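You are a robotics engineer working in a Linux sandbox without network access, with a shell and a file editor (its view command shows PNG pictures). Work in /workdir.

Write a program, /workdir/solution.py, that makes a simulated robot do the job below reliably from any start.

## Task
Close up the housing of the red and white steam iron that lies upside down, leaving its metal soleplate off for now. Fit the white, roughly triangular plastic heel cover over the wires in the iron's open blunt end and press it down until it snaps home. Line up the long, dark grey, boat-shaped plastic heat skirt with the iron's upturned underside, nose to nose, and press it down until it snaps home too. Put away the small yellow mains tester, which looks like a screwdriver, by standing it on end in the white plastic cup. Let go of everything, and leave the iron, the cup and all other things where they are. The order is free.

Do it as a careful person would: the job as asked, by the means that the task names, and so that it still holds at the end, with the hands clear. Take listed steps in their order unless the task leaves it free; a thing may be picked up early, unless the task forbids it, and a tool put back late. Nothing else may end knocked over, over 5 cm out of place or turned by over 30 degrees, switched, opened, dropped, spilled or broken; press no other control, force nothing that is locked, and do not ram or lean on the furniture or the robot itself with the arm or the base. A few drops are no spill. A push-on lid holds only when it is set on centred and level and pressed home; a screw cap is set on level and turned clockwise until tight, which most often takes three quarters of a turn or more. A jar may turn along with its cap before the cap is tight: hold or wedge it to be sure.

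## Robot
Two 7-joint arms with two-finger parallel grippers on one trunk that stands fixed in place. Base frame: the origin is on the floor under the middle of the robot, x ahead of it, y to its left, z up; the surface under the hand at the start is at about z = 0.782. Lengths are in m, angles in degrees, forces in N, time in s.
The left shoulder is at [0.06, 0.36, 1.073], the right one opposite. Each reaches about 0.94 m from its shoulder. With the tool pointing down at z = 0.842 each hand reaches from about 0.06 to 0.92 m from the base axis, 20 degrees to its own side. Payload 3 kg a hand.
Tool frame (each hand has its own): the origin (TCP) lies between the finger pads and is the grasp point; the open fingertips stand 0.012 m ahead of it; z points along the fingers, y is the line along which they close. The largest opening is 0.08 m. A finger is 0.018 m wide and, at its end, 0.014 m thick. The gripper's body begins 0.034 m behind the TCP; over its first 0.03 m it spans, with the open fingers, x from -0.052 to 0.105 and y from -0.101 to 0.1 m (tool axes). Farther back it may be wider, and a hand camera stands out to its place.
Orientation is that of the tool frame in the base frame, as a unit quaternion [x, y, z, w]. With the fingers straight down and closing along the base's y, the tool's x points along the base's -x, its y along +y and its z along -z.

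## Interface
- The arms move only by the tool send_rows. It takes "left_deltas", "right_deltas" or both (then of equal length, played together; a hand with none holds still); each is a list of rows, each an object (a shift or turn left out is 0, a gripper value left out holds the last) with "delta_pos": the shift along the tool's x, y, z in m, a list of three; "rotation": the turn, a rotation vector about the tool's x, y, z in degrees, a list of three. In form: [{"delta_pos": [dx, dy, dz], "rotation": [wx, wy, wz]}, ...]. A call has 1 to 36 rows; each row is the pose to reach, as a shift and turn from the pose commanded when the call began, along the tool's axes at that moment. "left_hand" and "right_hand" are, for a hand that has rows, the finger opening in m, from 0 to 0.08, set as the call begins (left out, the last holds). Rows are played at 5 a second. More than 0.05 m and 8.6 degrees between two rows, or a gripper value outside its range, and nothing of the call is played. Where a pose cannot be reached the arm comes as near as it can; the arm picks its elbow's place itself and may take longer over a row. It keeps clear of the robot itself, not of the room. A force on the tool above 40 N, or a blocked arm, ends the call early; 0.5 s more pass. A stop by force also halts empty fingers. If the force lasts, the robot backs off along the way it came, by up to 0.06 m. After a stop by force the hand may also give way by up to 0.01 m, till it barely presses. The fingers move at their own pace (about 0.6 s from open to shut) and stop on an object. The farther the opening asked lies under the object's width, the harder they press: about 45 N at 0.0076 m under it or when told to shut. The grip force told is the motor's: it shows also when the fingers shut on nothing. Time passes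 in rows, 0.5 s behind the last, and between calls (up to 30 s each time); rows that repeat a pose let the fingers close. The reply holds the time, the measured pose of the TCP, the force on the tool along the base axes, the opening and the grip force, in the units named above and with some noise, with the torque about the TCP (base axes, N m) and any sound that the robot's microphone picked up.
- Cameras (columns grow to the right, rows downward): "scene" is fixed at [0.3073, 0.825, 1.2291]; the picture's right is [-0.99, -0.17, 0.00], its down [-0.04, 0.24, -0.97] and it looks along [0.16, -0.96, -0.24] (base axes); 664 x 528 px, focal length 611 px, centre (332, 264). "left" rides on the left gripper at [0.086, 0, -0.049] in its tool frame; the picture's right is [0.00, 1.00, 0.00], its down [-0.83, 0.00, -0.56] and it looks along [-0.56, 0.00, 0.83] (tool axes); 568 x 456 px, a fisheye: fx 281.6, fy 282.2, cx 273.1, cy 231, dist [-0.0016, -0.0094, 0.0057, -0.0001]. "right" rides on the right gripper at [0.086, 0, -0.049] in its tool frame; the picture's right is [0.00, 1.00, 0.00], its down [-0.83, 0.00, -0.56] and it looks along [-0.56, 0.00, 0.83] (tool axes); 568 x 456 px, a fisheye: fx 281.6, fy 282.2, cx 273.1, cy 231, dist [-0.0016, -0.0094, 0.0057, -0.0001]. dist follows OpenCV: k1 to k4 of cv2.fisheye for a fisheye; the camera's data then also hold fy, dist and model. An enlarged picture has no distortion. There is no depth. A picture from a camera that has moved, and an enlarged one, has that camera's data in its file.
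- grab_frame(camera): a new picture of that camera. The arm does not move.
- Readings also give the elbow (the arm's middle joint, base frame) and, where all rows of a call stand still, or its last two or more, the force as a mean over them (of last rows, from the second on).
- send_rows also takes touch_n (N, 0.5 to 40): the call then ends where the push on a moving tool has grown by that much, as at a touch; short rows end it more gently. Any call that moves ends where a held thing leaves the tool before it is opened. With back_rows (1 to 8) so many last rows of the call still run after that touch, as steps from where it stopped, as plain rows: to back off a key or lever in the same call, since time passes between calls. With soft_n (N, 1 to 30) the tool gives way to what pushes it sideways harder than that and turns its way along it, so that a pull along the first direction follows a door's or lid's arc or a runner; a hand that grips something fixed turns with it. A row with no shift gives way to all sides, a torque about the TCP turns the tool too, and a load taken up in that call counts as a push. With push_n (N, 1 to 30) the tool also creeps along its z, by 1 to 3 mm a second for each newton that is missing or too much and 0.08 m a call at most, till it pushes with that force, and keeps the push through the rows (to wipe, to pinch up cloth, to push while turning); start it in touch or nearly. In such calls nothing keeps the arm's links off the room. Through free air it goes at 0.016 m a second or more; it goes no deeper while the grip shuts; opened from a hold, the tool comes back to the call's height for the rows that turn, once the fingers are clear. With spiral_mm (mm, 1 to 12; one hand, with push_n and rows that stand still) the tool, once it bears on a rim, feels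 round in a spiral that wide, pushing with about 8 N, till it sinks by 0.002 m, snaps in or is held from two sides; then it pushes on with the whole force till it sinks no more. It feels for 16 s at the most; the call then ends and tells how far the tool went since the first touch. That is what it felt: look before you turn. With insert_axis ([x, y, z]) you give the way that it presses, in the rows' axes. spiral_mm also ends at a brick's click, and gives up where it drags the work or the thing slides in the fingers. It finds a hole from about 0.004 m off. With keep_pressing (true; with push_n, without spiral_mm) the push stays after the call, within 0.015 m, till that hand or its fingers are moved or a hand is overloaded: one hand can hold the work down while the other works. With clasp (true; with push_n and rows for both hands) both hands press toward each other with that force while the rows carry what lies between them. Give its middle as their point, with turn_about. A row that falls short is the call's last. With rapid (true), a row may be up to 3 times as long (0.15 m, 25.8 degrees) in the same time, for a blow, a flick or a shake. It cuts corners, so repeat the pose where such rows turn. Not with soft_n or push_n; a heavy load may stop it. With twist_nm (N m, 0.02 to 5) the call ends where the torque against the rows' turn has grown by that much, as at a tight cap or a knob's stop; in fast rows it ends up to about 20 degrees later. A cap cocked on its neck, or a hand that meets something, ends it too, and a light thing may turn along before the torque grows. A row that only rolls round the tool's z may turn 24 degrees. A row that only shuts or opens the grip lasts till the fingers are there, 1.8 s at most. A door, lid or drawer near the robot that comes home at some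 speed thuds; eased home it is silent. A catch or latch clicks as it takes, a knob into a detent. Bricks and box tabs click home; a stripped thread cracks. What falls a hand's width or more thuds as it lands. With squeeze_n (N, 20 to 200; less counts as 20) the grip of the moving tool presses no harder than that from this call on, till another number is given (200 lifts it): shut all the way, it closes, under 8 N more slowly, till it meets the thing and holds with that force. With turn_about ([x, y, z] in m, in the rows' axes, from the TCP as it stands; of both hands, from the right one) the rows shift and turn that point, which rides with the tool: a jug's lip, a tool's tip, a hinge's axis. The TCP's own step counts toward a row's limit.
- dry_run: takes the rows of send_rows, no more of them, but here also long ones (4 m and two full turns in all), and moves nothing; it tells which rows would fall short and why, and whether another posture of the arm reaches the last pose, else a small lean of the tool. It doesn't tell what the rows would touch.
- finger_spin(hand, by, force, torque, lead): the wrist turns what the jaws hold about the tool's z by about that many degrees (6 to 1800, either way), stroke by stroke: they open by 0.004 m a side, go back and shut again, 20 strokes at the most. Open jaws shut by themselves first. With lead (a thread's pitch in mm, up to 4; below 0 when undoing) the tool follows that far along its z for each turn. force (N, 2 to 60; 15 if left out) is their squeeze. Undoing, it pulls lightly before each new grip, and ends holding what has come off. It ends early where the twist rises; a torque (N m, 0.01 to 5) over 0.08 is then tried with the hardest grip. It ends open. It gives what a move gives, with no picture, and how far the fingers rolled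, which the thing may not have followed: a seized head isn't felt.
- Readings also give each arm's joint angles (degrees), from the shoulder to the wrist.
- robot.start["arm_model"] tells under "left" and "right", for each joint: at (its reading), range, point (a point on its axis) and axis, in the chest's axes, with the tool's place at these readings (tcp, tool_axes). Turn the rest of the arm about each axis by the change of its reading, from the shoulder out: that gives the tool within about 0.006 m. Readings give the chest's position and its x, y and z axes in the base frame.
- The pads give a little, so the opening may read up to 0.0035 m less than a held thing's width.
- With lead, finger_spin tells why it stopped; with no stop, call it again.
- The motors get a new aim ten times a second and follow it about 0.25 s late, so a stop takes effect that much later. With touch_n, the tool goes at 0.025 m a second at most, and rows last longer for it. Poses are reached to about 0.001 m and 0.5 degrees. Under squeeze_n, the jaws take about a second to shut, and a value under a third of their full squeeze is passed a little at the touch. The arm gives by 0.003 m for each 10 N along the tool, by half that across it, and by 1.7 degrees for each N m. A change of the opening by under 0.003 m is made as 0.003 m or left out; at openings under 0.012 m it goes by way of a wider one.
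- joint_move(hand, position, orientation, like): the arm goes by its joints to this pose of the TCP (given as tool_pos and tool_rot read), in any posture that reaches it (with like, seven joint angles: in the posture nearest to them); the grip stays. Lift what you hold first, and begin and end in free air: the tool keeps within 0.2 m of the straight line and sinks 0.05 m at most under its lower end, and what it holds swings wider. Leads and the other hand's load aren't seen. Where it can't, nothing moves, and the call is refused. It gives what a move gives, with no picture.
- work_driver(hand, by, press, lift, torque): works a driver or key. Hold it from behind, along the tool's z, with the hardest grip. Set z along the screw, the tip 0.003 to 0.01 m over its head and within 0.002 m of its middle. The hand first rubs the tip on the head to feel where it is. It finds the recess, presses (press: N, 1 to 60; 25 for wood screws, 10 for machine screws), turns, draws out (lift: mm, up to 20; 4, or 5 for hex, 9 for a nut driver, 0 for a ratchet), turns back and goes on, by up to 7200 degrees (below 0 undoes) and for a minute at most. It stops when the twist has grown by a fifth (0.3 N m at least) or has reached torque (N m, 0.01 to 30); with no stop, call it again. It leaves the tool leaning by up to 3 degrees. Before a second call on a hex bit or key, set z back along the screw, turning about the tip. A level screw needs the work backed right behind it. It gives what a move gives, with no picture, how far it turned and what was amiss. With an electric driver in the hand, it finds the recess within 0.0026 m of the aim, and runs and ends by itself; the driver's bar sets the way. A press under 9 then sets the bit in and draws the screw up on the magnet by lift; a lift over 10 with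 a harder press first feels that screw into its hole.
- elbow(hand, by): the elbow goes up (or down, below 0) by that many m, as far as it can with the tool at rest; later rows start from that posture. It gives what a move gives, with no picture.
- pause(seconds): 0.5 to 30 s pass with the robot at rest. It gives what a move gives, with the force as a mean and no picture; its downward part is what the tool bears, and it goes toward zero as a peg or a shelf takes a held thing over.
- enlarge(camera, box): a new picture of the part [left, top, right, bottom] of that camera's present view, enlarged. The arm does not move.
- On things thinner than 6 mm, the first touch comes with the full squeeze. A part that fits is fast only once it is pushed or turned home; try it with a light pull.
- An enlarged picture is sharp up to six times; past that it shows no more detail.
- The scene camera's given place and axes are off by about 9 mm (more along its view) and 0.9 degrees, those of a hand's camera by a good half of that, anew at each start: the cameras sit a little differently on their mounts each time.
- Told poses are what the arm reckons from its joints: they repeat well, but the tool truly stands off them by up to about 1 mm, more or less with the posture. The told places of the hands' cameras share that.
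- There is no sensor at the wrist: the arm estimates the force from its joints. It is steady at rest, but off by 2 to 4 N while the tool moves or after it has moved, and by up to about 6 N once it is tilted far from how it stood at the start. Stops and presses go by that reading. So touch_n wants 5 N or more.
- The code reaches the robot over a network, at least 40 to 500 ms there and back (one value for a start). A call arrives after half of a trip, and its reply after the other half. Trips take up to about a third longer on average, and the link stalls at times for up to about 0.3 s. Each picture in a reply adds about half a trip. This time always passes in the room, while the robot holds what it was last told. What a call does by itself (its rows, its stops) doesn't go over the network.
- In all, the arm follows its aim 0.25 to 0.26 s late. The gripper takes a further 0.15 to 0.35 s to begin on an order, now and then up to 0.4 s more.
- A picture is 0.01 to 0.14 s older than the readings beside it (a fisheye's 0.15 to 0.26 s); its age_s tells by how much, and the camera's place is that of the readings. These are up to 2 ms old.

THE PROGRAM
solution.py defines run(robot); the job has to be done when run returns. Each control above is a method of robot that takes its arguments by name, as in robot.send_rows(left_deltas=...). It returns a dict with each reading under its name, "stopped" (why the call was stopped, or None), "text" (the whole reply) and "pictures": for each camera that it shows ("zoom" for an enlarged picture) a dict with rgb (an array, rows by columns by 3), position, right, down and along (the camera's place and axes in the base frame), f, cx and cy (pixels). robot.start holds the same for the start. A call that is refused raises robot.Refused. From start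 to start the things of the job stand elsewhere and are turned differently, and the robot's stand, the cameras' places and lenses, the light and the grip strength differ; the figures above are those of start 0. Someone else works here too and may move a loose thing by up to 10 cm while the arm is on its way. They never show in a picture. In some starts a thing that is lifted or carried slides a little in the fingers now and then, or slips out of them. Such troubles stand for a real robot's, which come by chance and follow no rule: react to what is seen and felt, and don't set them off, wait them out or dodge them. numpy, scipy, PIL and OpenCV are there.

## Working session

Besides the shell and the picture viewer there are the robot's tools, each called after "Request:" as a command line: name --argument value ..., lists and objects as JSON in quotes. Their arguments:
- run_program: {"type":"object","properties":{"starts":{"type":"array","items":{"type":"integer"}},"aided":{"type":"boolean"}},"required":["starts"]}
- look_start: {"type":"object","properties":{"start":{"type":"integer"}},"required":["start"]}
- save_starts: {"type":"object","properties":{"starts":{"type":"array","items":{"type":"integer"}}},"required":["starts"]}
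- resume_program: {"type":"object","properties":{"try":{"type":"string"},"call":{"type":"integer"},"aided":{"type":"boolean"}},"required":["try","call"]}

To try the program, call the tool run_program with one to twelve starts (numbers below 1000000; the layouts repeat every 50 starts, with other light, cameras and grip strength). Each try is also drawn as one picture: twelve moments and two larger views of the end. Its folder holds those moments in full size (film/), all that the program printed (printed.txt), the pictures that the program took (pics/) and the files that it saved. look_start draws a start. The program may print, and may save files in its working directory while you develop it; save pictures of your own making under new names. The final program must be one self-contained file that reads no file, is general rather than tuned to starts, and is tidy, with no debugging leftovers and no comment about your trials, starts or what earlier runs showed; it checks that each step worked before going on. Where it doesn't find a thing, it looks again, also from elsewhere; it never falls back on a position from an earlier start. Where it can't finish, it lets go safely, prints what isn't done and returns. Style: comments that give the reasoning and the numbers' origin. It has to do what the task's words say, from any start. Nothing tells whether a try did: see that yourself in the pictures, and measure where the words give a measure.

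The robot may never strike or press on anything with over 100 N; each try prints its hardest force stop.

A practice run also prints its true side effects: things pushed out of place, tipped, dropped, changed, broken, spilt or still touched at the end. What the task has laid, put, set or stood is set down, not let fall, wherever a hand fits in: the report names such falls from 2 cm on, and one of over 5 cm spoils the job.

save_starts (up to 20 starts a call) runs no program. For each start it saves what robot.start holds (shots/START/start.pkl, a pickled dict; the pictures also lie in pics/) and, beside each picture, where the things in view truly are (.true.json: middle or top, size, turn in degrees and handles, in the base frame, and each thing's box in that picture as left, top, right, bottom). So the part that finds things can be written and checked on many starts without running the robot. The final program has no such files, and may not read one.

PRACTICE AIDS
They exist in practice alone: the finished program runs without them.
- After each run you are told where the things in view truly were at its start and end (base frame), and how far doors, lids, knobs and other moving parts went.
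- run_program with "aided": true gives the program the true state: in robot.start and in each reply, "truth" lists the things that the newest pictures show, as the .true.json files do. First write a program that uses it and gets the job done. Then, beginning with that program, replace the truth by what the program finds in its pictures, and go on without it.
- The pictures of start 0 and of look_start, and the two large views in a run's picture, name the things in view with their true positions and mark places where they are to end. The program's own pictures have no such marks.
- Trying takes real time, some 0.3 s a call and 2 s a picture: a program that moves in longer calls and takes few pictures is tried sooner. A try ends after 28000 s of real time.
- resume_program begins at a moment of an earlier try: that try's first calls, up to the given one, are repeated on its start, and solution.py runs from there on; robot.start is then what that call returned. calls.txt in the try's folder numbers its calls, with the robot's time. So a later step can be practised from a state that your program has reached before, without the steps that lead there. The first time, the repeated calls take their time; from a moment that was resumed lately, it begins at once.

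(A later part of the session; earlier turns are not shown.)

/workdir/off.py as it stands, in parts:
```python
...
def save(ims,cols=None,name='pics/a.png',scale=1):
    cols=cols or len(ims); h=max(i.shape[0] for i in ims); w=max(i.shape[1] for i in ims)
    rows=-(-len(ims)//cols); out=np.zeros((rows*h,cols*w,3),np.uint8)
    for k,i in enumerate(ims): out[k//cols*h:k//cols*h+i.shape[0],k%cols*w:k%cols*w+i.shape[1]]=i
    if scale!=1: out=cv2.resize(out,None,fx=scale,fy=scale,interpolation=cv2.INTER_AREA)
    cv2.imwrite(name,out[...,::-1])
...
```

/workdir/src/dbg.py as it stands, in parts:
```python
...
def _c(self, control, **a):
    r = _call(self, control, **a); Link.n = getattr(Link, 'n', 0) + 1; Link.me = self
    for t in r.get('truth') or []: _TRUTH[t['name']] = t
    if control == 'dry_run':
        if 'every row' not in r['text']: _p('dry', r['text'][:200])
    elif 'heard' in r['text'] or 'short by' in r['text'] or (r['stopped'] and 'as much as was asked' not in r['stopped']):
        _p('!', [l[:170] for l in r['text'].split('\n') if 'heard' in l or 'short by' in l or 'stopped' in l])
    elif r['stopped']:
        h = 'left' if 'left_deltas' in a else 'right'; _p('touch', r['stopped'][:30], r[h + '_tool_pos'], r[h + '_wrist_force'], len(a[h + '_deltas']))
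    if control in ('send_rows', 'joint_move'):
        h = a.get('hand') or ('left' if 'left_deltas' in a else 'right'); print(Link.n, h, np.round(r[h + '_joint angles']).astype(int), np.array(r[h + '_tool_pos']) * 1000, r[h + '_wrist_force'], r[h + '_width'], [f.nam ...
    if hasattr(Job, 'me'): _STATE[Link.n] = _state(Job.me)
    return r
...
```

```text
truly, parts that move: bit case lid turns from 0 (shut) to 165 (open) degrees: -0 at the start, -0 to -0 on the way, -0 at the end; steel terminal screw turns from 0 (shut) to 1080 (open) degrees: 0 at the start, 0 to 0 on the way, 0 at the end; brass terminal screw turns from 0 (shut) to 1080 (open) degrees: 360 at the start, 360 to 360 on the way, 360 at the end; pliers handle turns from 0 (shut) to 32 (open) degrees: 0 at the start, 0 to 0 on the way, 0 at the end; fan motor shaft turns from 0 (shut) to 360 (open) degrees: -0 at the start, -0 to -0 on the way, -0 at the end; large fibre router front antenna turns from 4 (shut) to 95 (open) degrees: 4.4 at the start, 4.4 to 4.4 on the way, 4.4 at the end; skirt's neutral contact slides from 0 (shut) to 2 (open) mm: -0 at the start, -0 to -0 on the way, -0 at the end; skirt's live contact slides from 0 (shut) to 2 (open) mm: -0 at the start, -0 to -0 on the way, -0 at the end
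The mains tester is in place.
The heat skirt is in place.
The heel cover is in place.

start 182: the program ran to its end; ended at 286 s after 138 calls; force stops 0; side effects: none; picture: runs/109_start182/film.png
truly, at the start (base frame, m): steam iron housing middle [0.901, -0.016, 0.867], turned 66.0 degrees; yellow mains tester middle [0.486, -0.08, 0.788], turned -90.0 degrees; plastic cup middle [0.347, 0.025, 0.83], turned 160.0 degrees; iron soleplate middle [0.713, -0.085, 0.815], turned 147.0 degrees; black rag middle [0.676, -0.375, 0.799], its own corners [[0.662, -0.21, 0.785], [0.586, -0.525, 0.785], [0.706, -0.524, 0.785], [0.779, -0.232, 0.809]], 56% lying open; iron heat skirt middle [0.882, 0.016, 0.941], turned 57.0 degrees; pliers handle middle [0.822, -0.315, 0.812], turned to 0.0 degrees (shut 0.0, open 32.0); long red screwdriver middle [0.783, -0.189, 0.816], turned -87.0 degrees; steel spring clip middle [0.793, -0.36, 0.808], turned -148.0 degrees; red pliers middle [0.837, -0.327, 0.813], turned 38.0 degrees; bit case lid middle [0.779, 0.15, 0.819], turned to -0.0 degrees (shut 0.0, open 165.0); red steam seal middle [0.733, 0.112, 0.809], turned -90.0 degrees; large fibre router front antenna middle [0.814, 0.421, 0.838], turned to 4.4 degrees (shut 4.0, open 95.0); iron heel cover middle [0.541, 0.149, 0.789], turned -56.0 degrees; screwdriver bit case middle [0.776, 0.158, 0.81], turned -63.0 degrees; white fan capacitor middle [0.809, -0.405, 0.818], turned -36.0 degrees
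truly, at the end (base frame, m): steam iron housing middle [0.901, -0.015, 0.867], turned 66.0 degrees; yellow mains tester middle [0.36, 0.036, 0.848], turned 60.0 degrees; plastic cup middle [0.347, 0.025, 0.83], turned 160.0 degrees; black rag middle [0.676, -0.375, 0.799], its own corners [[0.662, -0.21, 0.785], [0.586, -0.525, 0.785], [0.706, -0.524, 0.785], [0.779, -0.232, 0.809]], 56% lying open; fan motor shaft middle [0.789, -0.594, 0.913], turned to -0.0 degrees (shut 0.0, open 360.0); large fibre router front antenna middle [0.814, 0.421, 0.838], turned to 4.4 degrees (shut 4.0, open 95.0); white fan capacitor middle [0.809, -0.405, 0.818], turned -36.0 degrees; steel spring clip middle [0.793, -0.36, 0.808], turned -148.0 degrees; small screw middle [0.776, -0.277, 0.809], turned -140.0 degrees; ceiling fan motor middle [0.789, -0.594, 0.823], turned -90.0 degrees; pliers handle middle [0.822, -0.315, 0.812], turned to 0.0 degrees (shut 0.0, open 32.0); small screw middle [0.838, -0.414, 0.809], turned -170.0 degrees; fan canopy middle [0.877, -0.401, 0.841], turned -162.0 degrees
truly, parts that move: pliers handle turns from 0 (shut) to 32 (open) degrees: 0 at the start, 0 to 0 on the way, 0 at the end; bit case lid turns from 0 (shut) to 165 (open) degrees: -0 at the start, -0 to -0 on the way, -0 at the end; large fibre router front antenna turns from 4 (shut) to 95 (open) degrees: 4.4 at the start, 4.4 to 4.4 on the way, 4.4 at the end; fan motor shaft turns from 0 (shut) to 360 (open) degrees: -0 at the start, -0 to -0 on the way, -0 at the end; skirt's neutral contact slides from 0 (shut) to 2 (open) mm: -0 at the start, -0 to -0 on the way, -0 at the end; skirt's live contact slides from 0 (shut) to 2 (open) mm: -0 at the start, -0 to -0 on the way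, -0 at the end; brass terminal screw turns from 0 (shut) to 1080 (open) degrees: 360 at the start, 360 to 360 on the way, 360 at the end; steel terminal screw turns from 0 (shut) to 1080 (open) degrees: 0 at the start, 0 to 0 on the way, 0 at the end
The mains tester is in place.
The heat skirt is in place.
The heel cover is in place.

start 183: the program ran to its end; ended at 275 s after 138 calls; force stops 0; side effects: none; picture: runs/109_start183/film.png
truly, at the start (base frame, m): steam iron housing middle [0.901, -0.116, 0.867], turned 66.0 degrees; yellow mains tester middle [0.486, -0.18, 0.788], turned -90.0 degrees; plastic cup middle [0.369, -0.029, 0.83], turned -101.0 degrees; iron heel cover middle [0.541, 0.049, 0.789], turned -56.0 degrees; iron soleplate middle [0.713, -0.185, 0.815], turned 147.0 degrees
truly, at the end (base frame, m): steam iron housing middle [0.903, -0.115, 0.867], turned 66.0 degrees; yellow mains tester middle [0.381, -0.017, 0.848], turned 60.0 degrees; plastic cup middle [0.369, -0.029, 0.83], turned -101.0 degrees; black rag middle [0.676, -0.475, 0.799], its own corners [[0.662, -0.31, 0.785], [0.586, -0.625, 0.785], [0.706, -0.624, 0.785], [0.779, -0.332, 0.809]], 56% lying open; large fibre router front antenna middle [0.814, 0.321, 0.838], turned to 4.4 degrees (shut 4.0, open 95.0); steel spring clip middle [0.793, -0.46, 0.808], turned -148.0 degrees; iron heel cover middle [0.837, -0.246, 0.869], turned 66.0 degrees; white fan capacitor middle [0.809, -0.505, 0.818], turned -36.0 degrees; steel terminal screw middle [0.767, -0.243, 0.823], turned to 0.0 degrees (shut 0.0, open 1080.0); pliers handle middle [0.822, -0.415, 0.812], turned to 0.0 degrees (shut 0.0, open 32.0); fan motor shaft middle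 [0.789, -0.694, 0.913], turned to -0.0 degrees (shut 0.0, open 360.0); red pliers middle [0.837, -0.427, 0.813], turned 38.0 degrees; iron soleplate middle [0.713, -0.185, 0.815], turned 147.0 degrees; skirt's neutral contact middle [0.849, -0.168, 0.933], slid to -0.0 (shut 0.0, open 0.002)
truly, parts that move: pliers handle turns from 0 (shut) to 32 (open) degrees: 0 at the start, 0 to 0 on the way, 0 at the end; fan motor shaft turns from 0 (shut) to 360 (open) degrees: -0 at the start, -0 to -0 on the way, -0 at the end; bit case lid turns from 0 (shut) to 165 (open) degrees: -0 at the start, -0 to -0 on the way, -0 at the end; large fibre router front antenna turns from 4 (shut) to 95 (open) degrees: 4.4 at the start, 4.4 to 4.4 on the way, 4.4 at the end; large fibre router back antenna turns from 18 (shut) to 95 (open) degrees: 17.7 at the start, 17.7 to 17.7 on the way, 17.7 at the end; skirt's neutral contact slides from 0 (shut) to 2 (open) mm: -0 at the start, -0 to -0 on the way, -0 at the end; skirt's live contact slides from 0 (shut) to 2 (open) mm: -0 at the start, -0 to -0 on the way, -0 at the end; brass terminal screw turns from 0 (shut) to 1080 (open) degrees: 360 at the start, 360 to 360 on the way, 360 at the end
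The mains tester is in place.
The heat skirt is in place.
The heel cover is in place.

start 184: the program ran to its end; ended at 359 s after 154 calls; force stops 0; side effects: none; picture: runs/109_start184/film.png
truly, at the start (base frame, m): steam iron housing middle [0.901, -0.066, 0.867], turned 66.0 degrees; yellow mains tester middle [0.486, -0.13, 0.788], turned -90.0 degrees; plastic cup middle [0.385, -0.043, 0.83], turned -169.0 degrees; black rag middle [0.676, -0.425, 0.799], its own corners [[0.662, -0.26, 0.785], [0.586, -0.575, 0.785], [0.706, -0.574, 0.785], [0.779, -0.282, 0.809]], 56% lying open; iron heel cover middle [0.541, 0.099, 0.789], turned -56.0 degrees; red steam seal middle [0.733, 0.062, 0.809], turned -90.0 degrees; iron soleplate middle [0.713, -0.135, 0.815], turned 147.0 degrees; bit case lid middle [0.779, 0.1, 0.819], turned to -0.0 degrees (shut 0.0, open 165.0); screwdriver bit case middle [0.776, 0.108, 0.81], turned -63.0 degrees; steel spring clip middle [0.793, -0.41, 0.808], turned -148.0 degrees; pliers handle middle [0.822, -0.364, 0.812], turned to 0.0 degrees (shut 0.0, open 32.0)
truly, at the end (base frame, m): steam iron housing middle [0.901, -0.066, 0.867], turned 66.0 degrees; yellow mains tester middle [0.398, -0.032, 0.848], turned 59.0 degrees; plastic cup middle [0.385, -0.043, 0.83], turned -169.0 degrees; black rag middle [0.676, -0.425, 0.799], its own corners [[0.662, -0.26, 0.785], [0.586, -0.575, 0.785], [0.706, -0.574, 0.785], [0.779, -0.282, 0.809]], 56% lying open; fan motor shaft middle [0.789, -0.644, 0.913], turned to -0.0 degrees (shut 0.0, open 360.0); large fibre router front antenna middle [0.814, 0.371, 0.838], turned to 4.4 degrees (shut 4.0, open 95.0); white fan capacitor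 middle [0.809, -0.454, 0.818], turned -36.0 degrees; steel spring clip middle [0.793, -0.41, 0.808], turned -148.0 degrees; small screw middle [0.776, -0.327, 0.809], turned -140.0 degrees; pliers handle middle [0.822, -0.364, 0.812], turned to 0.0 degrees (shut 0.0, open 32.0); red pliers middle [0.837, -0.376, 0.813], turned 38.0 degrees; iron heel cover middle [0.835, -0.196, 0.869], turned 66.0 degrees; small screw middle [0.838, -0.464, 0.809], turned -170.0 degrees
truly, parts that move: bit case lid turns from 0 (shut) to 165 (open) degrees: -0 at the start, -0 to -0 on the way, -0 at the end; pliers handle turns from 0 (shut) to 32 (open) degrees: 0 at the start, 0 to 0 on the way, 0 at the end; fan motor shaft turns from 0 (shut) to 360 (open) degrees: -0 at the start, -0 to -0 on the way, -0 at the end; large fibre router front antenna turns from 4 (shut) to 95 (open) degrees: 4.4 at the start, 4.4 to 4.4 on the way, 4.4 at the end; large fibre router back antenna turns from 18 (shut) to 95 (open) degrees: 17.7 at the start, 17.7 to 17.7 on the way, 17.7 at the end; skirt's neutral contact slides from 0 (shut) to 2 (open) mm: -0 at the start, -0 to -0 on the way, -0 at the end; skirt's live contact slides from 0 (shut) to 2 (open) mm: -0 at the start, -0 to -0 on the way, -0 at the end; brass terminal screw turns from 0 (shut) to 1080 (open) degrees: 360 at the start, 360 to 360 on the way, 360 at the end
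The mains tester is in place.
The heat skirt is in place.
Setback: the heel cover slipped out of the left hand.
The heel cover is in place.

start 185: the program ran to its end; ended at 296 s after 141 calls; force stops 0; side effects: none; picture: runs/109_start185/film.png
truly, at the start (base frame, m): steam iron housing middle [0.951, -0.066, 0.867], turned 66.0 degrees; yellow mains tester middle [0.536, -0.13, 0.788], turned -90.0 degrees; plastic cup middle [0.423, -0.014, 0.83], turned -42.0 degrees; black rag middle [0.726, -0.425, 0.799], its own corners [[0.712, -0.26, 0.785], [0.636, -0.575, 0.785], [0.756, -0.574, 0.785], [0.829, -0.282, 0.809]], 56% lying open; iron heel cover middle [0.591, 0.099, 0.789], turned -56.0 degrees; iron soleplate middle [0.763, -0.135, 0.815], turned 147.0 degrees; steel spring clip middle [0.843, -0.41, 0.808], turned -148.0 degrees; pliers handle middle [0.872, -0.364, 0.812], turned to 0.0 degrees (shut 0.0, open 32.0); white fan capacitor middle [0.859, -0.454, 0.818], turned -36.0 degrees
truly, at the end (base frame, m): steam iron housing middle [0.951, -0.066, 0.867], turned 66.0 degrees; yellow mains tester middle [0.437, -0.003, 0.848], turned 60.0 degrees; plastic cup middle [0.423, -0.014, 0.83], turned -42.0 degrees; black rag middle [0.726, -0.425, 0.799], its own corners [[0.712, -0.26, 0.785], [0.636, -0.575, 0.785], [0.756, -0.574, 0.785], [0.829, -0.282, 0.809]], 56% lying open; fan motor shaft middle [0.839, -0.644, 0.913], turned to -0.0 degrees (shut 0.0, open 360.0); large fibre router front antenna middle [0.864, 0.371, 0.838], turned to 4.4 degrees (shut 4.0, open 95.0); small screw middle [0.826, -0.327, 0.809], turned -140.0 degrees
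truly, parts that move: pliers handle turns from 0 (shut) to 32 (open) degrees: 0 at the start, 0 to 0 on the way, 0 at the end; fan motor shaft turns from 0 (shut) to 360 (open) degrees: -0 at the start, -0 to -0 on the way, -0 at the end; bit case lid turns from 0 (shut) to 165 (open) degrees: -0 at the start, -0 to -0 on the way, -0 at the end; skirt's neutral contact slides from 0 (shut) to 2 (open) mm: -0 at the start, -0 to -0 on the way, -0 at the end; skirt's live contact slides from 0 (shut) to 2 (open) mm: -0 at the start, -0 to -0 on the way, -0 at the end; brass terminal screw turns from 0 (shut) to 1080 (open) degrees: 360 at the start, 360 to 360 on the way, 360 at the end; steel terminal screw turns from 0 (shut) to 1080 (open) degrees: 0 at the start, 0 to 0 on the way, 0 at the end; large fibre router front antenna turns from 4 (shut) to 95 (open) degrees: 4.4 at the start, 4.4 to 4.4 on the way, 4.4 at the end
The mains tester is in place.
The heat skirt is in place.
The heel cover is in place.

start 186: the program ran to its end; ended at 450 s after 210 calls; force stops 0; side effects: none; picture: runs/109_start186/film.png
truly, at the start (base frame, m): steam iron housing middle [0.951, -0.066, 0.867], turned 66.0 degrees; yellow mains tester middle [0.536, -0.13, 0.788], turned -90.0 degrees; plastic cup middle [0.428, 0.008, 0.83], turned -173.0 degrees; iron soleplate middle [0.763, -0.135, 0.815], turned 147.0 degrees; black rag middle [0.726, -0.425, 0.799], its own corners [[0.712, -0.26, 0.785], [0.636, -0.575, 0.785], [0.756, -0.574, 0.785], [0.829, -0.282, 0.809]], 56% lying open; iron heel cover middle [0.591, 0.099, 0.789], turned -56.0 degrees; pliers handle middle [0.872, -0.365, 0.812], turned to 0.0 degrees (shut 0.0, open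 32.0); steel spring clip middle [0.843, -0.41, 0.808], turned -148.0 degrees; iron heat skirt middle [0.932, -0.034, 0.941], turned 57.0 degrees; long red screwdriver middle [0.833, -0.239, 0.816], turned -87.0 degrees; red pliers middle [0.887, -0.377, 0.813], turned 38.0 degrees; white fan capacitor middle [0.859, -0.455, 0.818], turned -36.0 degrees; green screwdriver middle [0.901, -0.275, 0.821], turned -80.0 degrees; fan canopy middle [0.927, -0.451, 0.841], turned -162.0 degrees; red steam seal middle [0.783, 0.062, 0.809], turned -90.0 degrees
truly, at the end (base frame, m): steam iron housing middle [0.951, -0.066, 0.867], turned 66.0 degrees; yellow mains tester middle [0.441, 0.019, 0.848], turned 60.0 degrees; plastic cup middle [0.428, 0.008, 0.83], turned -173.0 degrees; black rag middle [0.726, -0.425, 0.799], its own corners [[0.712, -0.26, 0.785], [0.636, -0.575, 0.785], [0.756, -0.574, 0.785], [0.829, -0.282, 0.809]], 56% lying open; fan motor shaft middle [0.839, -0.644, 0.913], turned to -0.0 degrees (shut 0.0, open 360.0); large fibre router front antenna middle [0.864, 0.371, 0.838], turned to 4.4 degrees (shut 4.0, open 95.0); small screw middle [0.826, -0.327, 0.809], turned -140.0 degrees
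truly, parts that move: pliers handle turns from 0 (shut) to 32 (open) degrees: 0 at the start, 0 to 0 on the way, 0 at the end; fan motor shaft turns from 0 (shut) to 360 (open) degrees: -0 at the start, -0 to -0 on the way, -0 at the end; bit case lid turns from 0 (shut) to 165 (open) degrees: -0 at the start, -0 to -0 on the way, -0 at the end; skirt's neutral contact slides from 0 (shut) to 2 (open) mm: -0 at the start, -0 to -0 on the way, -0 at the end; skirt's live contact slides from 0 (shut) to 2 (open) mm: -0 at the start, -0 to -0 on the way, -0 at the end; brass terminal screw turns from 0 (shut) to 1080 (open) degrees: 360 at the start, 360 to 360 on the way, 360 at the end; steel terminal screw turns from 0 (shut) to 1080 (open) degrees: 0 at the start, 0 to 0 on the way, 0 at the end; large fibre router front antenna turns from 4 (shut) to 95 (open) degrees: 4.4 at the start, 4.4 to 4.4 on the way, 4.4 at the end
The mains tester is in place.
The heat skirt is in place.
Setback: the heel cover slipped out of the left hand.
Setback: the heel cover slipped out of the left hand.
Setback: the heel cover slipped out of the left hand.
The heel cover is in place.
```

```bash
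cd /workdir; ls runs/109_start175 runs/109_start175/film; python - <<'E'
from PIL import Image
im=Image.open('runs/109_start175/film.png'); print(im.size)
E
head -c 1500 runs/109_start175/calls.txt; echo; for s in 175 176 177 178 179 180 181 182 183 184 185 186; do echo $s clicks: $(grep -ci click runs/109_start$s/calls.txt) thud: $(grep -ci thud runs/109_start$s/calls.txt); done
```

```text
runs/109_start175:
calls.txt
film
film.png
pics
printed.txt
solution.py

runs/109_start175/film:
00_0s.png
01_17s.png
02_37s.png
03_67s.png
04_87s.png
05_104s.png
06_140s.png
07_174s.png
08_205s.png
09_247s.png
10_293s.png
11_333s.png
(1280, 1000)
1 3.1 s send_rows
2 5.8 s send_rows
3 6.1 s grab_frame
4 8.8 s send_rows
5 9.0 s grab_frame
6 12.1 s send_rows
7 12.4 s grab_frame
8 17.2 s send_rows
9 17.6 s grab_frame
10 20.5 s send_rows
11 20.8 s grab_frame
12 22.9 s send_rows
13 23.2 s grab_frame
14 27.4 s send_rows
15 30.9 s send_rows
16 31.2 s grab_frame
17 34.0 s send_rows
18 34.2 s grab_frame
19 37.4 s send_rows
20 37.7 s grab_frame
21 42.6 s send_rows
22 42.9 s grab_frame
23 45.8 s send_rows
24 46.1 s grab_frame
25 48.2 s send_rows
26 48.5 s grab_frame
27 66.7 s send_rows
28 67.0 s dry_run
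29 73.5 s send_rows
30 73.8 s grab_frame
31 75.8 s send_rows
32 76.0 s grab_frame
33 76.7 s dry_run
34 80.4 s send_rows
35 80.7 s grab_frame
36 82.6 s send_rows
37 82.9 s grab_frame
38 87.2 s send_rows
39 89.4 s send_rows
40 89.6 s dry_run
41 92.4 s send_rows
42 94.2 s send_rows
43 96.4 s send_rows
44 98.6 s send_rows
45 100.2 s send_rows
46 100.4 s dry_run
47 104.0 s send_rows
48 104.3 s grab_frame
49 106.2 s send_rows
50 106.5 s grab_frame
51 110.8 s send_rows
52 113.0 s send_rows
53 116.2 s send_rows
54 122.8 s send_rows
55 124.8 s send_rows
56 125.0 s grab_frame
57 125.4 s enlarge
58 128.6 s send_rows
59 131.1 s send_rows
60 133.2 s send_rows
61 135.0 s send_rows
62 140.0 s send_rows
63 141.4 s send_rows
64 141.6 s enlarge
65 144.9 s send_rows
66 145.2 s enlarge
67 146.8 s send_rows
68 150.6 s send_rows
69 161.5 s dry_run
70 165.6 s send_rows
71 165.9 s grab_frame
72 167.9 s send_rows
73 168.2 s grab_frame
74 173.5 s send_rows
175 clicks: 0 thud: 0
176 clicks: 0 thud: 0
177 clicks: 0 thud: 0
178 clicks: 0 thud: 0
179 clicks: 0 thud: 0
180 clicks: 0 thud: 0
181 clicks: 0 thud: 0
182 clicks: 0 thud: 0
183 clicks: 0 thud: 0
184 clicks: 0 thud: 0
185 clicks: 0 thud: 0
186 clicks: 0 thud: 0
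```

View /workdir/runs/109_start186/film.png

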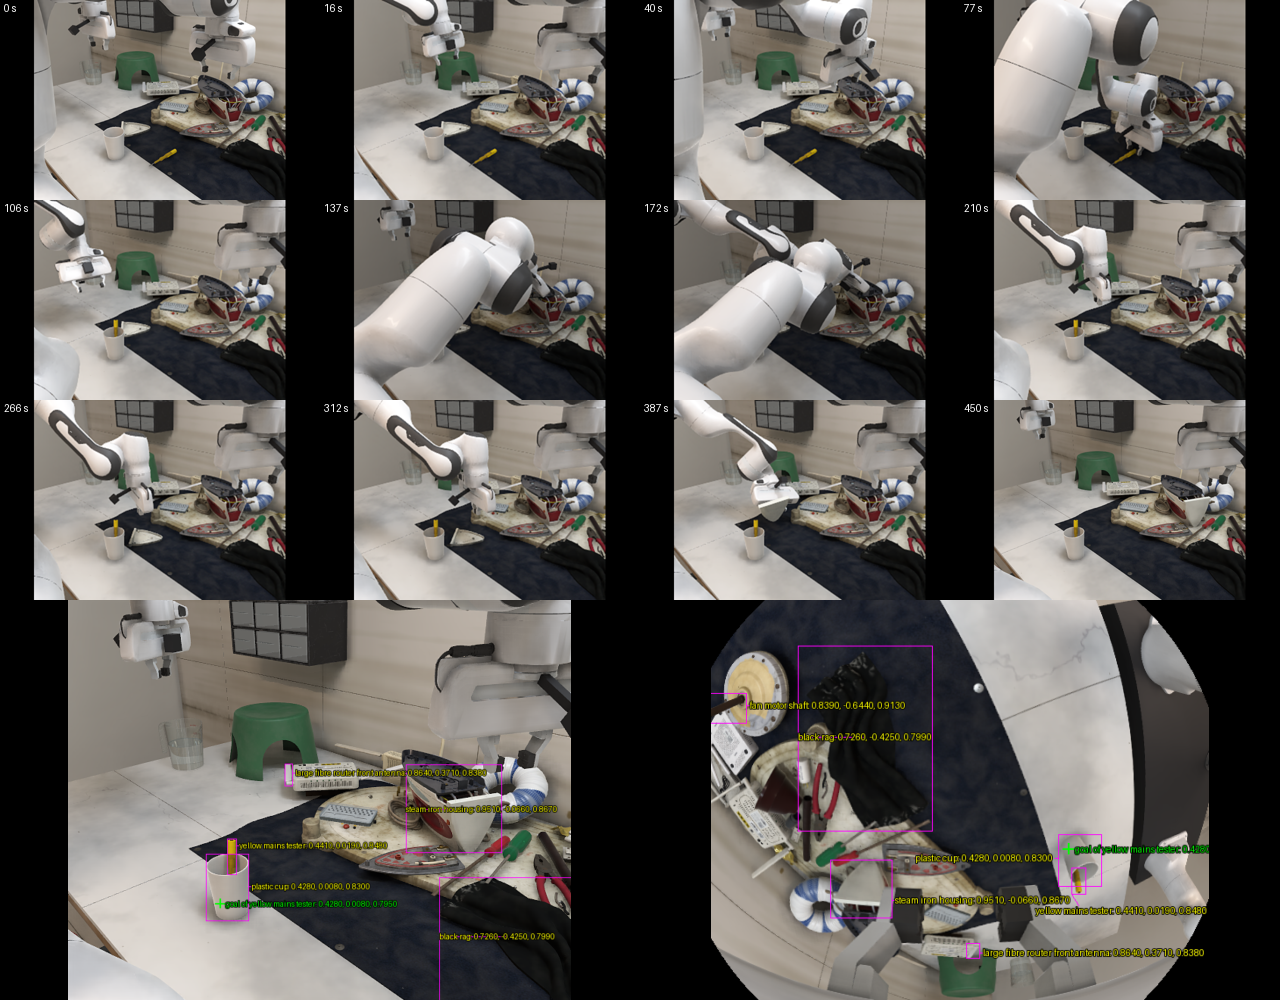

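```bash
cd /workdir; python - <<'E'
from PIL import Image, ImageDraw
import glob
S=range(175,187)
W=Image.new('RGB',(4*480,3*400))
for i,s in enumerate(S):
    f=sorted(glob.glob(f'runs/109_start{s}/film/11_*.png'))[0]
    im=Image.open(f).convert('RGB')
    if i==0: print(im.size)
    w,h=im.size
    c=im.crop((int(w*.12),int(h*.25),int(w*1.0),int(h*.95))).resize((480,int(480*h*.7/(w*.88))),Image.LANCZOS)
    W.paste(c,((i%4)*480,(i//4)*310)); ImageDraw.Draw(W).text(((i%4)*480+4,(i//4)*310+4),str(s),fill=(255,255,0))
W.crop((0,0,1920,930)).save('/tmp/ends109.png')
E
ls runs/109_start175/pics | grep png | tr '\n' ' '; echo; ls runs/109_start176/pics | grep png | tr '\n' ' '; echo; for s in 175 176 179; do echo == $s; awk '{print $4}' runs/109_start$s/calls.txt | sed 's/send_rows/s/;s/grab_frame/g/;s/dry_run/d/;s/enlarge/E/;s/pause/P/;s/joint_move/J/' | tr -d '\n'; echo; done; grep -n "def fit_skirt" -A75 solution.py
```

```text
(640, 400)
000_left.png 000_right.png 000_scene.png 004_left.png 006_left.png 009_left.png 012_left.png 014_left.png 017_left.png 021_right.png 023_right.png 026_right.png 029_right.png 031_right.png 034_right.png 040_right.png 042_right.png 046_right.png 048_right.png 063_right.png 065_right.png 073_right.png 074_zoom.png 083_zoom.png 085_zoom.png 092_right.png 094_right.png 102_right.png 103_zoom.png 105_right.png 106_zoom.png 111_right.png 112_zoom.png 136_right.png 138_right.png 140_right.png 142_right.png 147_left.png 149_left.png 155_right.png 156_left.png 165_right.png 166_zoom.png 168_zoom.png 170_right.png 171_zoom.png 
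000_left.png 000_right.png 000_scene.png 004_left.png 006_left.png 009_left.png 012_left.png 014_left.png 017_left.png 021_right.png 023_right.png 026_right.png 029_right.png 031_right.png 034_right.png 039_right.png 041_right.png 050_right.png 051_zoom.png 061_zoom.png 063_zoom.png 071_right.png 074_right.png 081_right.png 083_zoom.png 085_right.png 086_zoom.png 091_right.png 092_zoom.png 114_right.png 116_right.png 119_right.png 121_right.png 126_left.png 128_left.png 134_right.png 135_left.png 143_right.png 144_zoom.png 147_zoom.png 149_right.png 150_zoom.png 
== 175
ssgsgsgsgsgsgssgsgsgsgsgsgsdsgsgdsgsgssdsssssdsgsgsssssgEssssssEsEssdsgsgsssssgEsgEsssgEssssssssssssssssssssgsgsgsgsdsgsgssssggssssssgEsEsgEsssssssssssssssss
== 176
ssgsgsgsgsgsgssgsgsgsgsgsgdsgsgsssssgEssssssEsEsssdsgsgsssssgEsgEsssgEssssssssssssssssssgsgsgsgsdsgsgssssggssssssgEsEsgEssssssssssssssss
== 179
ssgsgsgsgsgsgssgsgsgsgsgsgsdsgsgdsgsgssdsssssdsgsgsssssgEssssssEsEsssdsgsgsssssgEsgEsssgEsssssssssssssssssssgsgsgsgsdsgsgssssggssssssgEsEsgEssssssssssssssss
1216:    def fit_skirt(self):
1217-        right, seat = self.right, mm(y=self.skirt.aside) @ SKIRT_SEAT
1218-        self.lay_skirt(seat)
1219-        if not near(self.see_on_iron(self.skirt, SKIRT, self.see_iron()), mm(z=1) @ seat, 0.003, 2):
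1220-            raise Setback('the heat skirt lies off its seat')
1221-        goal = self.housing.pose @ seat @ SKIRT_PRESS
1222-        right.move(shift(z=0.03) @ goal, width=0.0)
1223-        right.move(goal, step=0.005)
1224-        self.skirt.presses += 1
1225-        if not right.press_home():
1226-            raise Setback('the heat skirt did not snap home')
1227-        self.housing.model = np.vstack([HOUSING, placed(SKIRT_SEAT, SKIRT)])
1228-        self.skirt.done = True
1229-
1230-    # ---- heel cover
1231-
1232-    def hand_over(self, giver, shown, grip):
1233-        """Pass the cover to the other hand, which takes it with this grip where it is shown."""
1234-        taker = self.other(giver)
1235-        self.convey(giver, shown)
1236-        taker.fly(shown @ grip.pose @ shift(z=-0.09), width=grip.opening)
1237-        self.see_in_hand(giver, COVER, [taker.look(), giver.look()], taker.name)
1238-        goal = self.cover.pose @ grip.pose
1239-        taker.move(goal @ shift(z=-0.04), goal, step=0.015)
1240-        taker.close_on(self.cover, grip)
1241-        giver.release(0.12)
1242-
1243-    def upright(self, x, y, z):
1244-        """The cover's pose when it is turned as on its seat and stands this far (mm, iron's axes) off it."""
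1245-        return self.housing.pose @ mm(x, y, z) @ COVER_SEAT
1246-
1247-    def back_off_heel(self):
1248-        """Take the cover away from the heel the way it came: over the lugs, clear of the wires, and up.
1249-
1250-        Should it catch after all, it is let go at once, or the iron would be lifted with it.
1251-        """
1252-        right, snaps = self.right, self.link.snaps
1253-        x, y, z = 1000 * (place(inverse(self.housing.pose) @ right.load_pose) - place(COVER_SEAT))
1254-        if abs(y) < 30 and z < 45:
1255-            here = right.pose
1256-            for out, up in ((0, 3), (0, 7), (-9, 7), (-10, 28), (-25, 50)):
1257-                way = self.housing.pose[:3, :3] @ (min(0, out - x), 0, max(0, up - z))
1258-                right.move(mm(*way) @ here, step=0.008)
1259-                if self.link.snaps > snaps:
1260-                    return self.leave_cover()
1261-
1262-    def leave_cover(self):
1263-        snaps = self.link.snaps
1264-        self.right.release(0.04)
1265-        self.cover.done = self.link.snaps >= snaps
1266-        if not self.cover.done:
1267-            self.cover.astray = True
1268-            raise Setback('the heel cover has come off again')
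1269-
1270-    def offer_cover(self):
1271-        """Bring the cover, which the right hand holds by its bar, to 2 mm over its seat."""
1272-        left, right = self.left, self.right
1273-        # Over the mat, and already turned as on its seat, both cameras show all of it.
1274-        station = self.upright(-40, 290, 55)
1275-        right.carry(station)
1276-        left.watch(shift(*place(station)) @ pose(self.housing.pose[:3, :3], (0, 0, 0)), (270, 0, 50))
1277-        self.see_in_hand(right, COVER, [right.look(), left.look(place(station), 0.09)], 'right')
1278-        if not (near(right.hold, BY_BAR.pose, 0.014, 15) and -0.071 < right.hold[0, 3] < -0.061):
1279-            raise Setback('the heel cover sits badly in the fingers')
1280-        self.watch_iron()
1281-        self.track(self.housing, [left.look(place(self.housing.pose), 0.17)], 'left')
1282-        right.carry(self.upright(-25, 0, 50), self.upright(-23, 0, 38))
1283-        # Here the iron hides it from the flank. But if it has slid again, then downward, and its bar shows that.
1284-        guesses = [right.load_pose @ mm(slid) for slid in (0, 3, 6, 9, 12)]
1285-        right.hold = inverse(best_fit(COVER, guesses, ALONG_X, self.see_iron()[:1], 'right')[0]) @ right.pose
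1286-        # The wires stick out of the heel, so it comes down over them; then its bar passes over the lugs.
1287-        right.carry(self.upright(-9, 0, 28), self.upright(-8, 0, 8), step=0.01)
1288-        right.carry(self.upright(1, 0, 7), self.upright(1, 0, 2), step=0.002)
1289-
1290-    def fit_cover(self):
1291-        left, right = self.left, self.right
```

View /tmp/ends109.png

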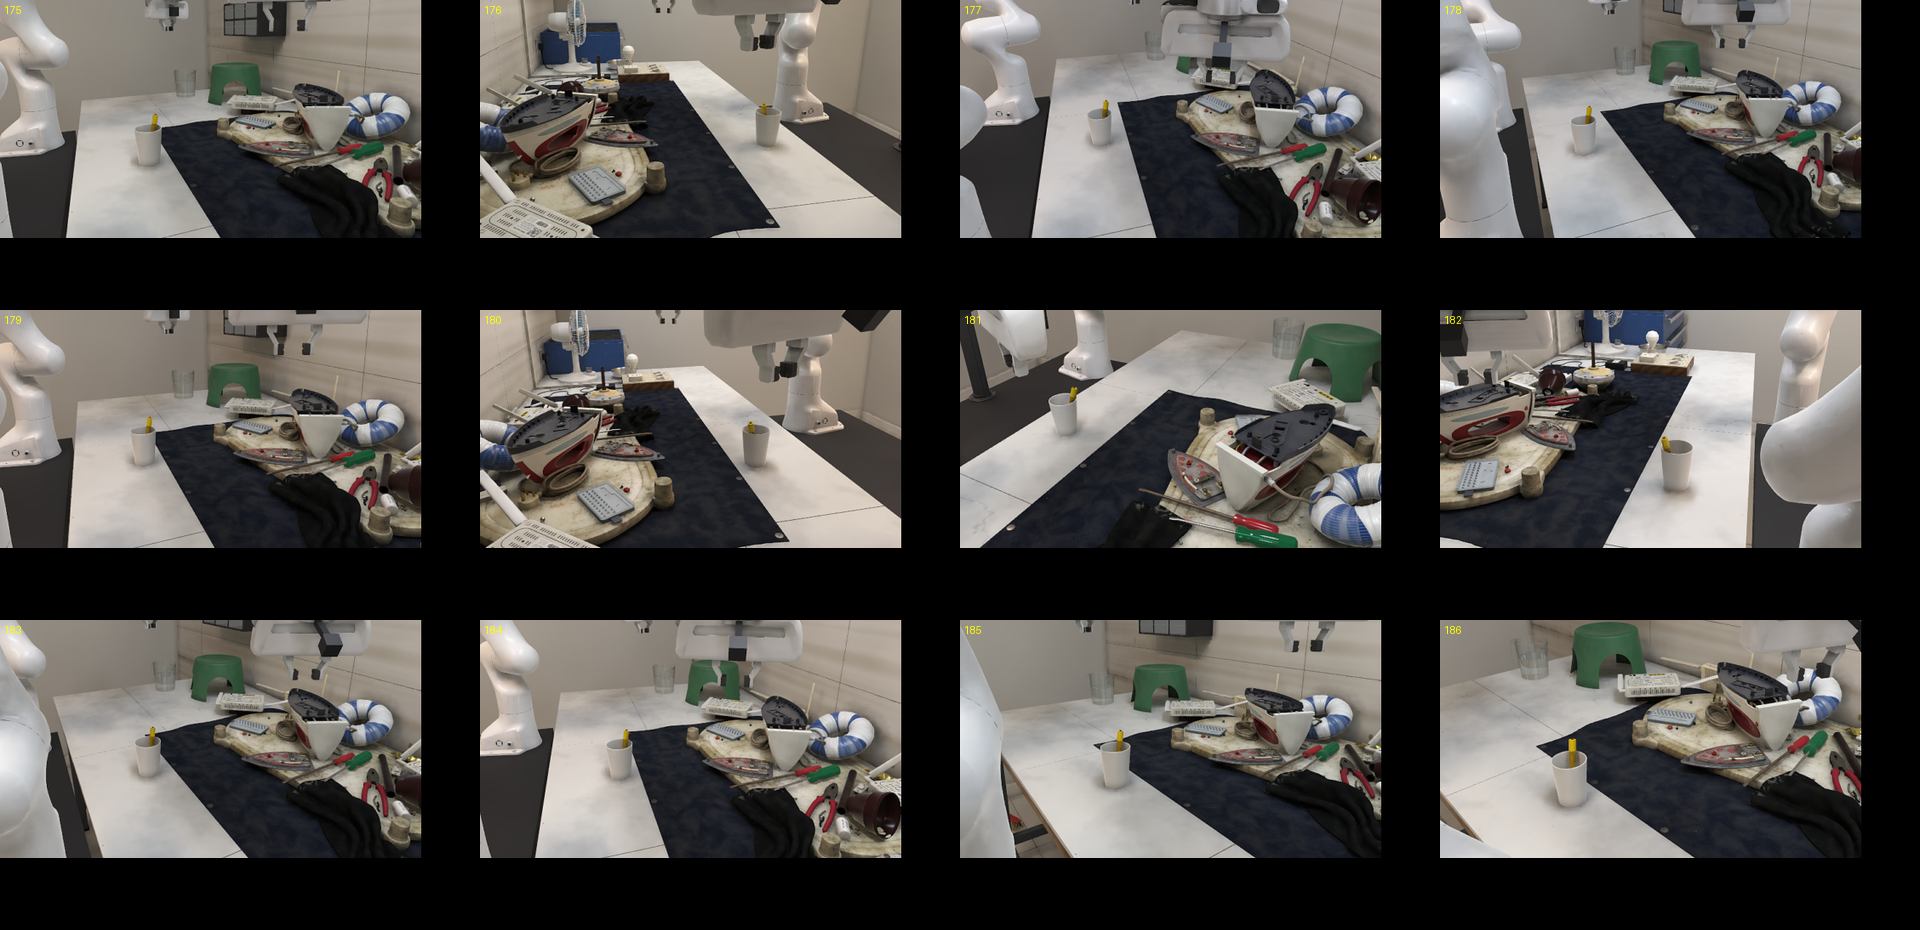

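```bash
cd /workdir; for s in 175 180 186; do cmp solution.py runs/109_start$s/solution.py && echo same; done; grep -n "snaps" solution.py; grep -n "def press_home" -A32 solution.py; sed -n 1290,1330p solution.py
```

```text
same
same
same
582:    """The robot's controls, with the newest readings and a count of the snaps heard, less the pops that undid them."""
585:        self.robot, self.readings, self.snaps = robot, dict(robot.start), 0
595:        self.snaps += heard.count('snap') - heard.count('pop')
757:        snaps, top, sent = self.link.snaps, self.pose[2, 3], 0.0
758:        while (self.link.snaps == snaps and self.reading('wrist_force')[2] < 33 and sent < 0.05
761:                return self.link.snaps > snaps
764:        return self.link.snaps > snaps
1252:        right, snaps = self.right, self.link.snaps
1259:                if self.link.snaps > snaps:
1263:        snaps = self.link.snaps
1265:        self.cover.done = self.link.snaps >= snaps
1300:        snaps = self.link.snaps
1304:            if self.link.snaps > snaps or right.press_home():
751:    def press_home(self):
752-        """Press straight down in steps of 2 mm until a snap is heard; then ease off. Returns whether it snapped.
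753-
754-        Push fits take 30 N at the most, and these are home within 7 mm. The arm gives by about a millimetre for each
755-        newton here, so the steps raise the force gently, and what the tool has not followed has to be taken back.
756-        """
757-        snaps, top, sent = self.link.snaps, self.pose[2, 3], 0.0
758-        while (self.link.snaps == snaps and self.reading('wrist_force')[2] < 33 and sent < 0.05
759-               and top - self.pose[2, 3] < 0.012):
760-            if self.send(self.pose, [mm(z=-2) @ self.pose] * 2):
761-                return self.link.snaps > snaps
762-            sent += 0.002
763-        self.send(self.pose, [shift(z=sent - (top - self.pose[2, 3])) @ self.pose] * 3)
764-        return self.link.snaps > snaps
765-
766-    def look(self, target=None, radius=None):
767-        """Take a picture: the whole view, or an enlargement of what lies within radius of the target."""
768-        if target is None or self.lens is None:
769-            picture = self.lens = self.link.call('grab_frame', camera=self.name)['pictures'][self.name]
770-        else:
771-            whole = View(self.lens, self.told, self.name)
772-            whole.T = self.pose @ MOUNT
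773-            middle = whole.project(np.asarray(target))
774-            half = whole.focal[0] * np.arctan(radius / np.linalg.norm(target - whole.eye))
775-            box = np.clip([middle - half, middle + half], 0, np.array(whole.rgb.shape[1::-1]) - 1)
776-            reply = self.link.call('enlarge', camera=self.name, box=box.astype(int).ravel().tolist())
777-            picture = reply['pictures']['zoom']
778-        return View(picture, self.told, self.name).correct(self.error)
779-
780-    def watch(self, frame, eye):
781-        """Put the camera at eye (mm in frame), facing frame's origin, with the hand above it, clear of the bench."""
782-        eye = apply(frame, np.array(eye) / 1000)
783-        self.fly(viewpoint(eye, place(frame), np.cross(UP, place(frame) - eye)))
    def fit_cover(self):
        left, right = self.left, self.right
        self.before_cover = self.before_cover or self.look_round()
        self.pick(self.cover)
        if left.load:
            self.hand_over(left, HANDOVER_BY_WALL if left.grip is BY_WALL[0] else HANDOVER_BY_END, BY_BAR)
        if not near(right.load_pose, self.upright(0, 0, 2), 0.006, 5):  # unless it has fallen into its seat
            self.back_off_heel()
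            self.offer_cover()
        # It goes all the way down even when it is too far to one side to catch, so it is tried on either side too.
        snaps = self.link.snaps
        for aside in (0, 2.5, -5):
            if aside:
                right.move(mm(*aside * self.housing.pose[:3, 1]) @ mm(z=1) @ right.pose, step=0.001)
            if self.link.snaps > snaps or right.press_home():
                return self.leave_cover()
        raise Setback('the heel cover did not snap home')

    # ---- mains tester

    def tester_in_cup(self):
        """The place just over the cup's rim where two views from different sides both show yellow, if there is one."""
        views = []
        for eye in ((40, 280, 100), (120, 100, 220)):
            self.left.watch(shift(*place(self.cup.pose)) @ mm(z=100), eye)
            views.append(self.left.look(apply(self.cup.pose, (0, 0, 0.07)), 0.11))
        self.track(self.cup, views, 'left')
        ticks = np.arange(-0.05, 0.05, 0.002)
        points = apply(self.cup.pose, grid(ticks, ticks, 0.112)).reshape(-1, 3)
        points = points[np.all([shows_as(yellow, view, points) for view in views], 0)]
        return points.mean(0) if len(points) > 8 else None  # a quarter of the handle's cross section

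    def bring_tester(self):
        """Pick the tester up and stand it in the cup."""
        left, right = self.left, self.right

        def standing(where, height, lean=0):
            """Blade down, its tip so high over a cup's floor, and the hand on the far side of that."""
            return (shift(*place(where)[:2], TABLE + 0.003 + height) @ turn('z', -30) @ turn('x', -lean)
                    @ turn('y', 90 + lean / 3) @ mm(-66))
```

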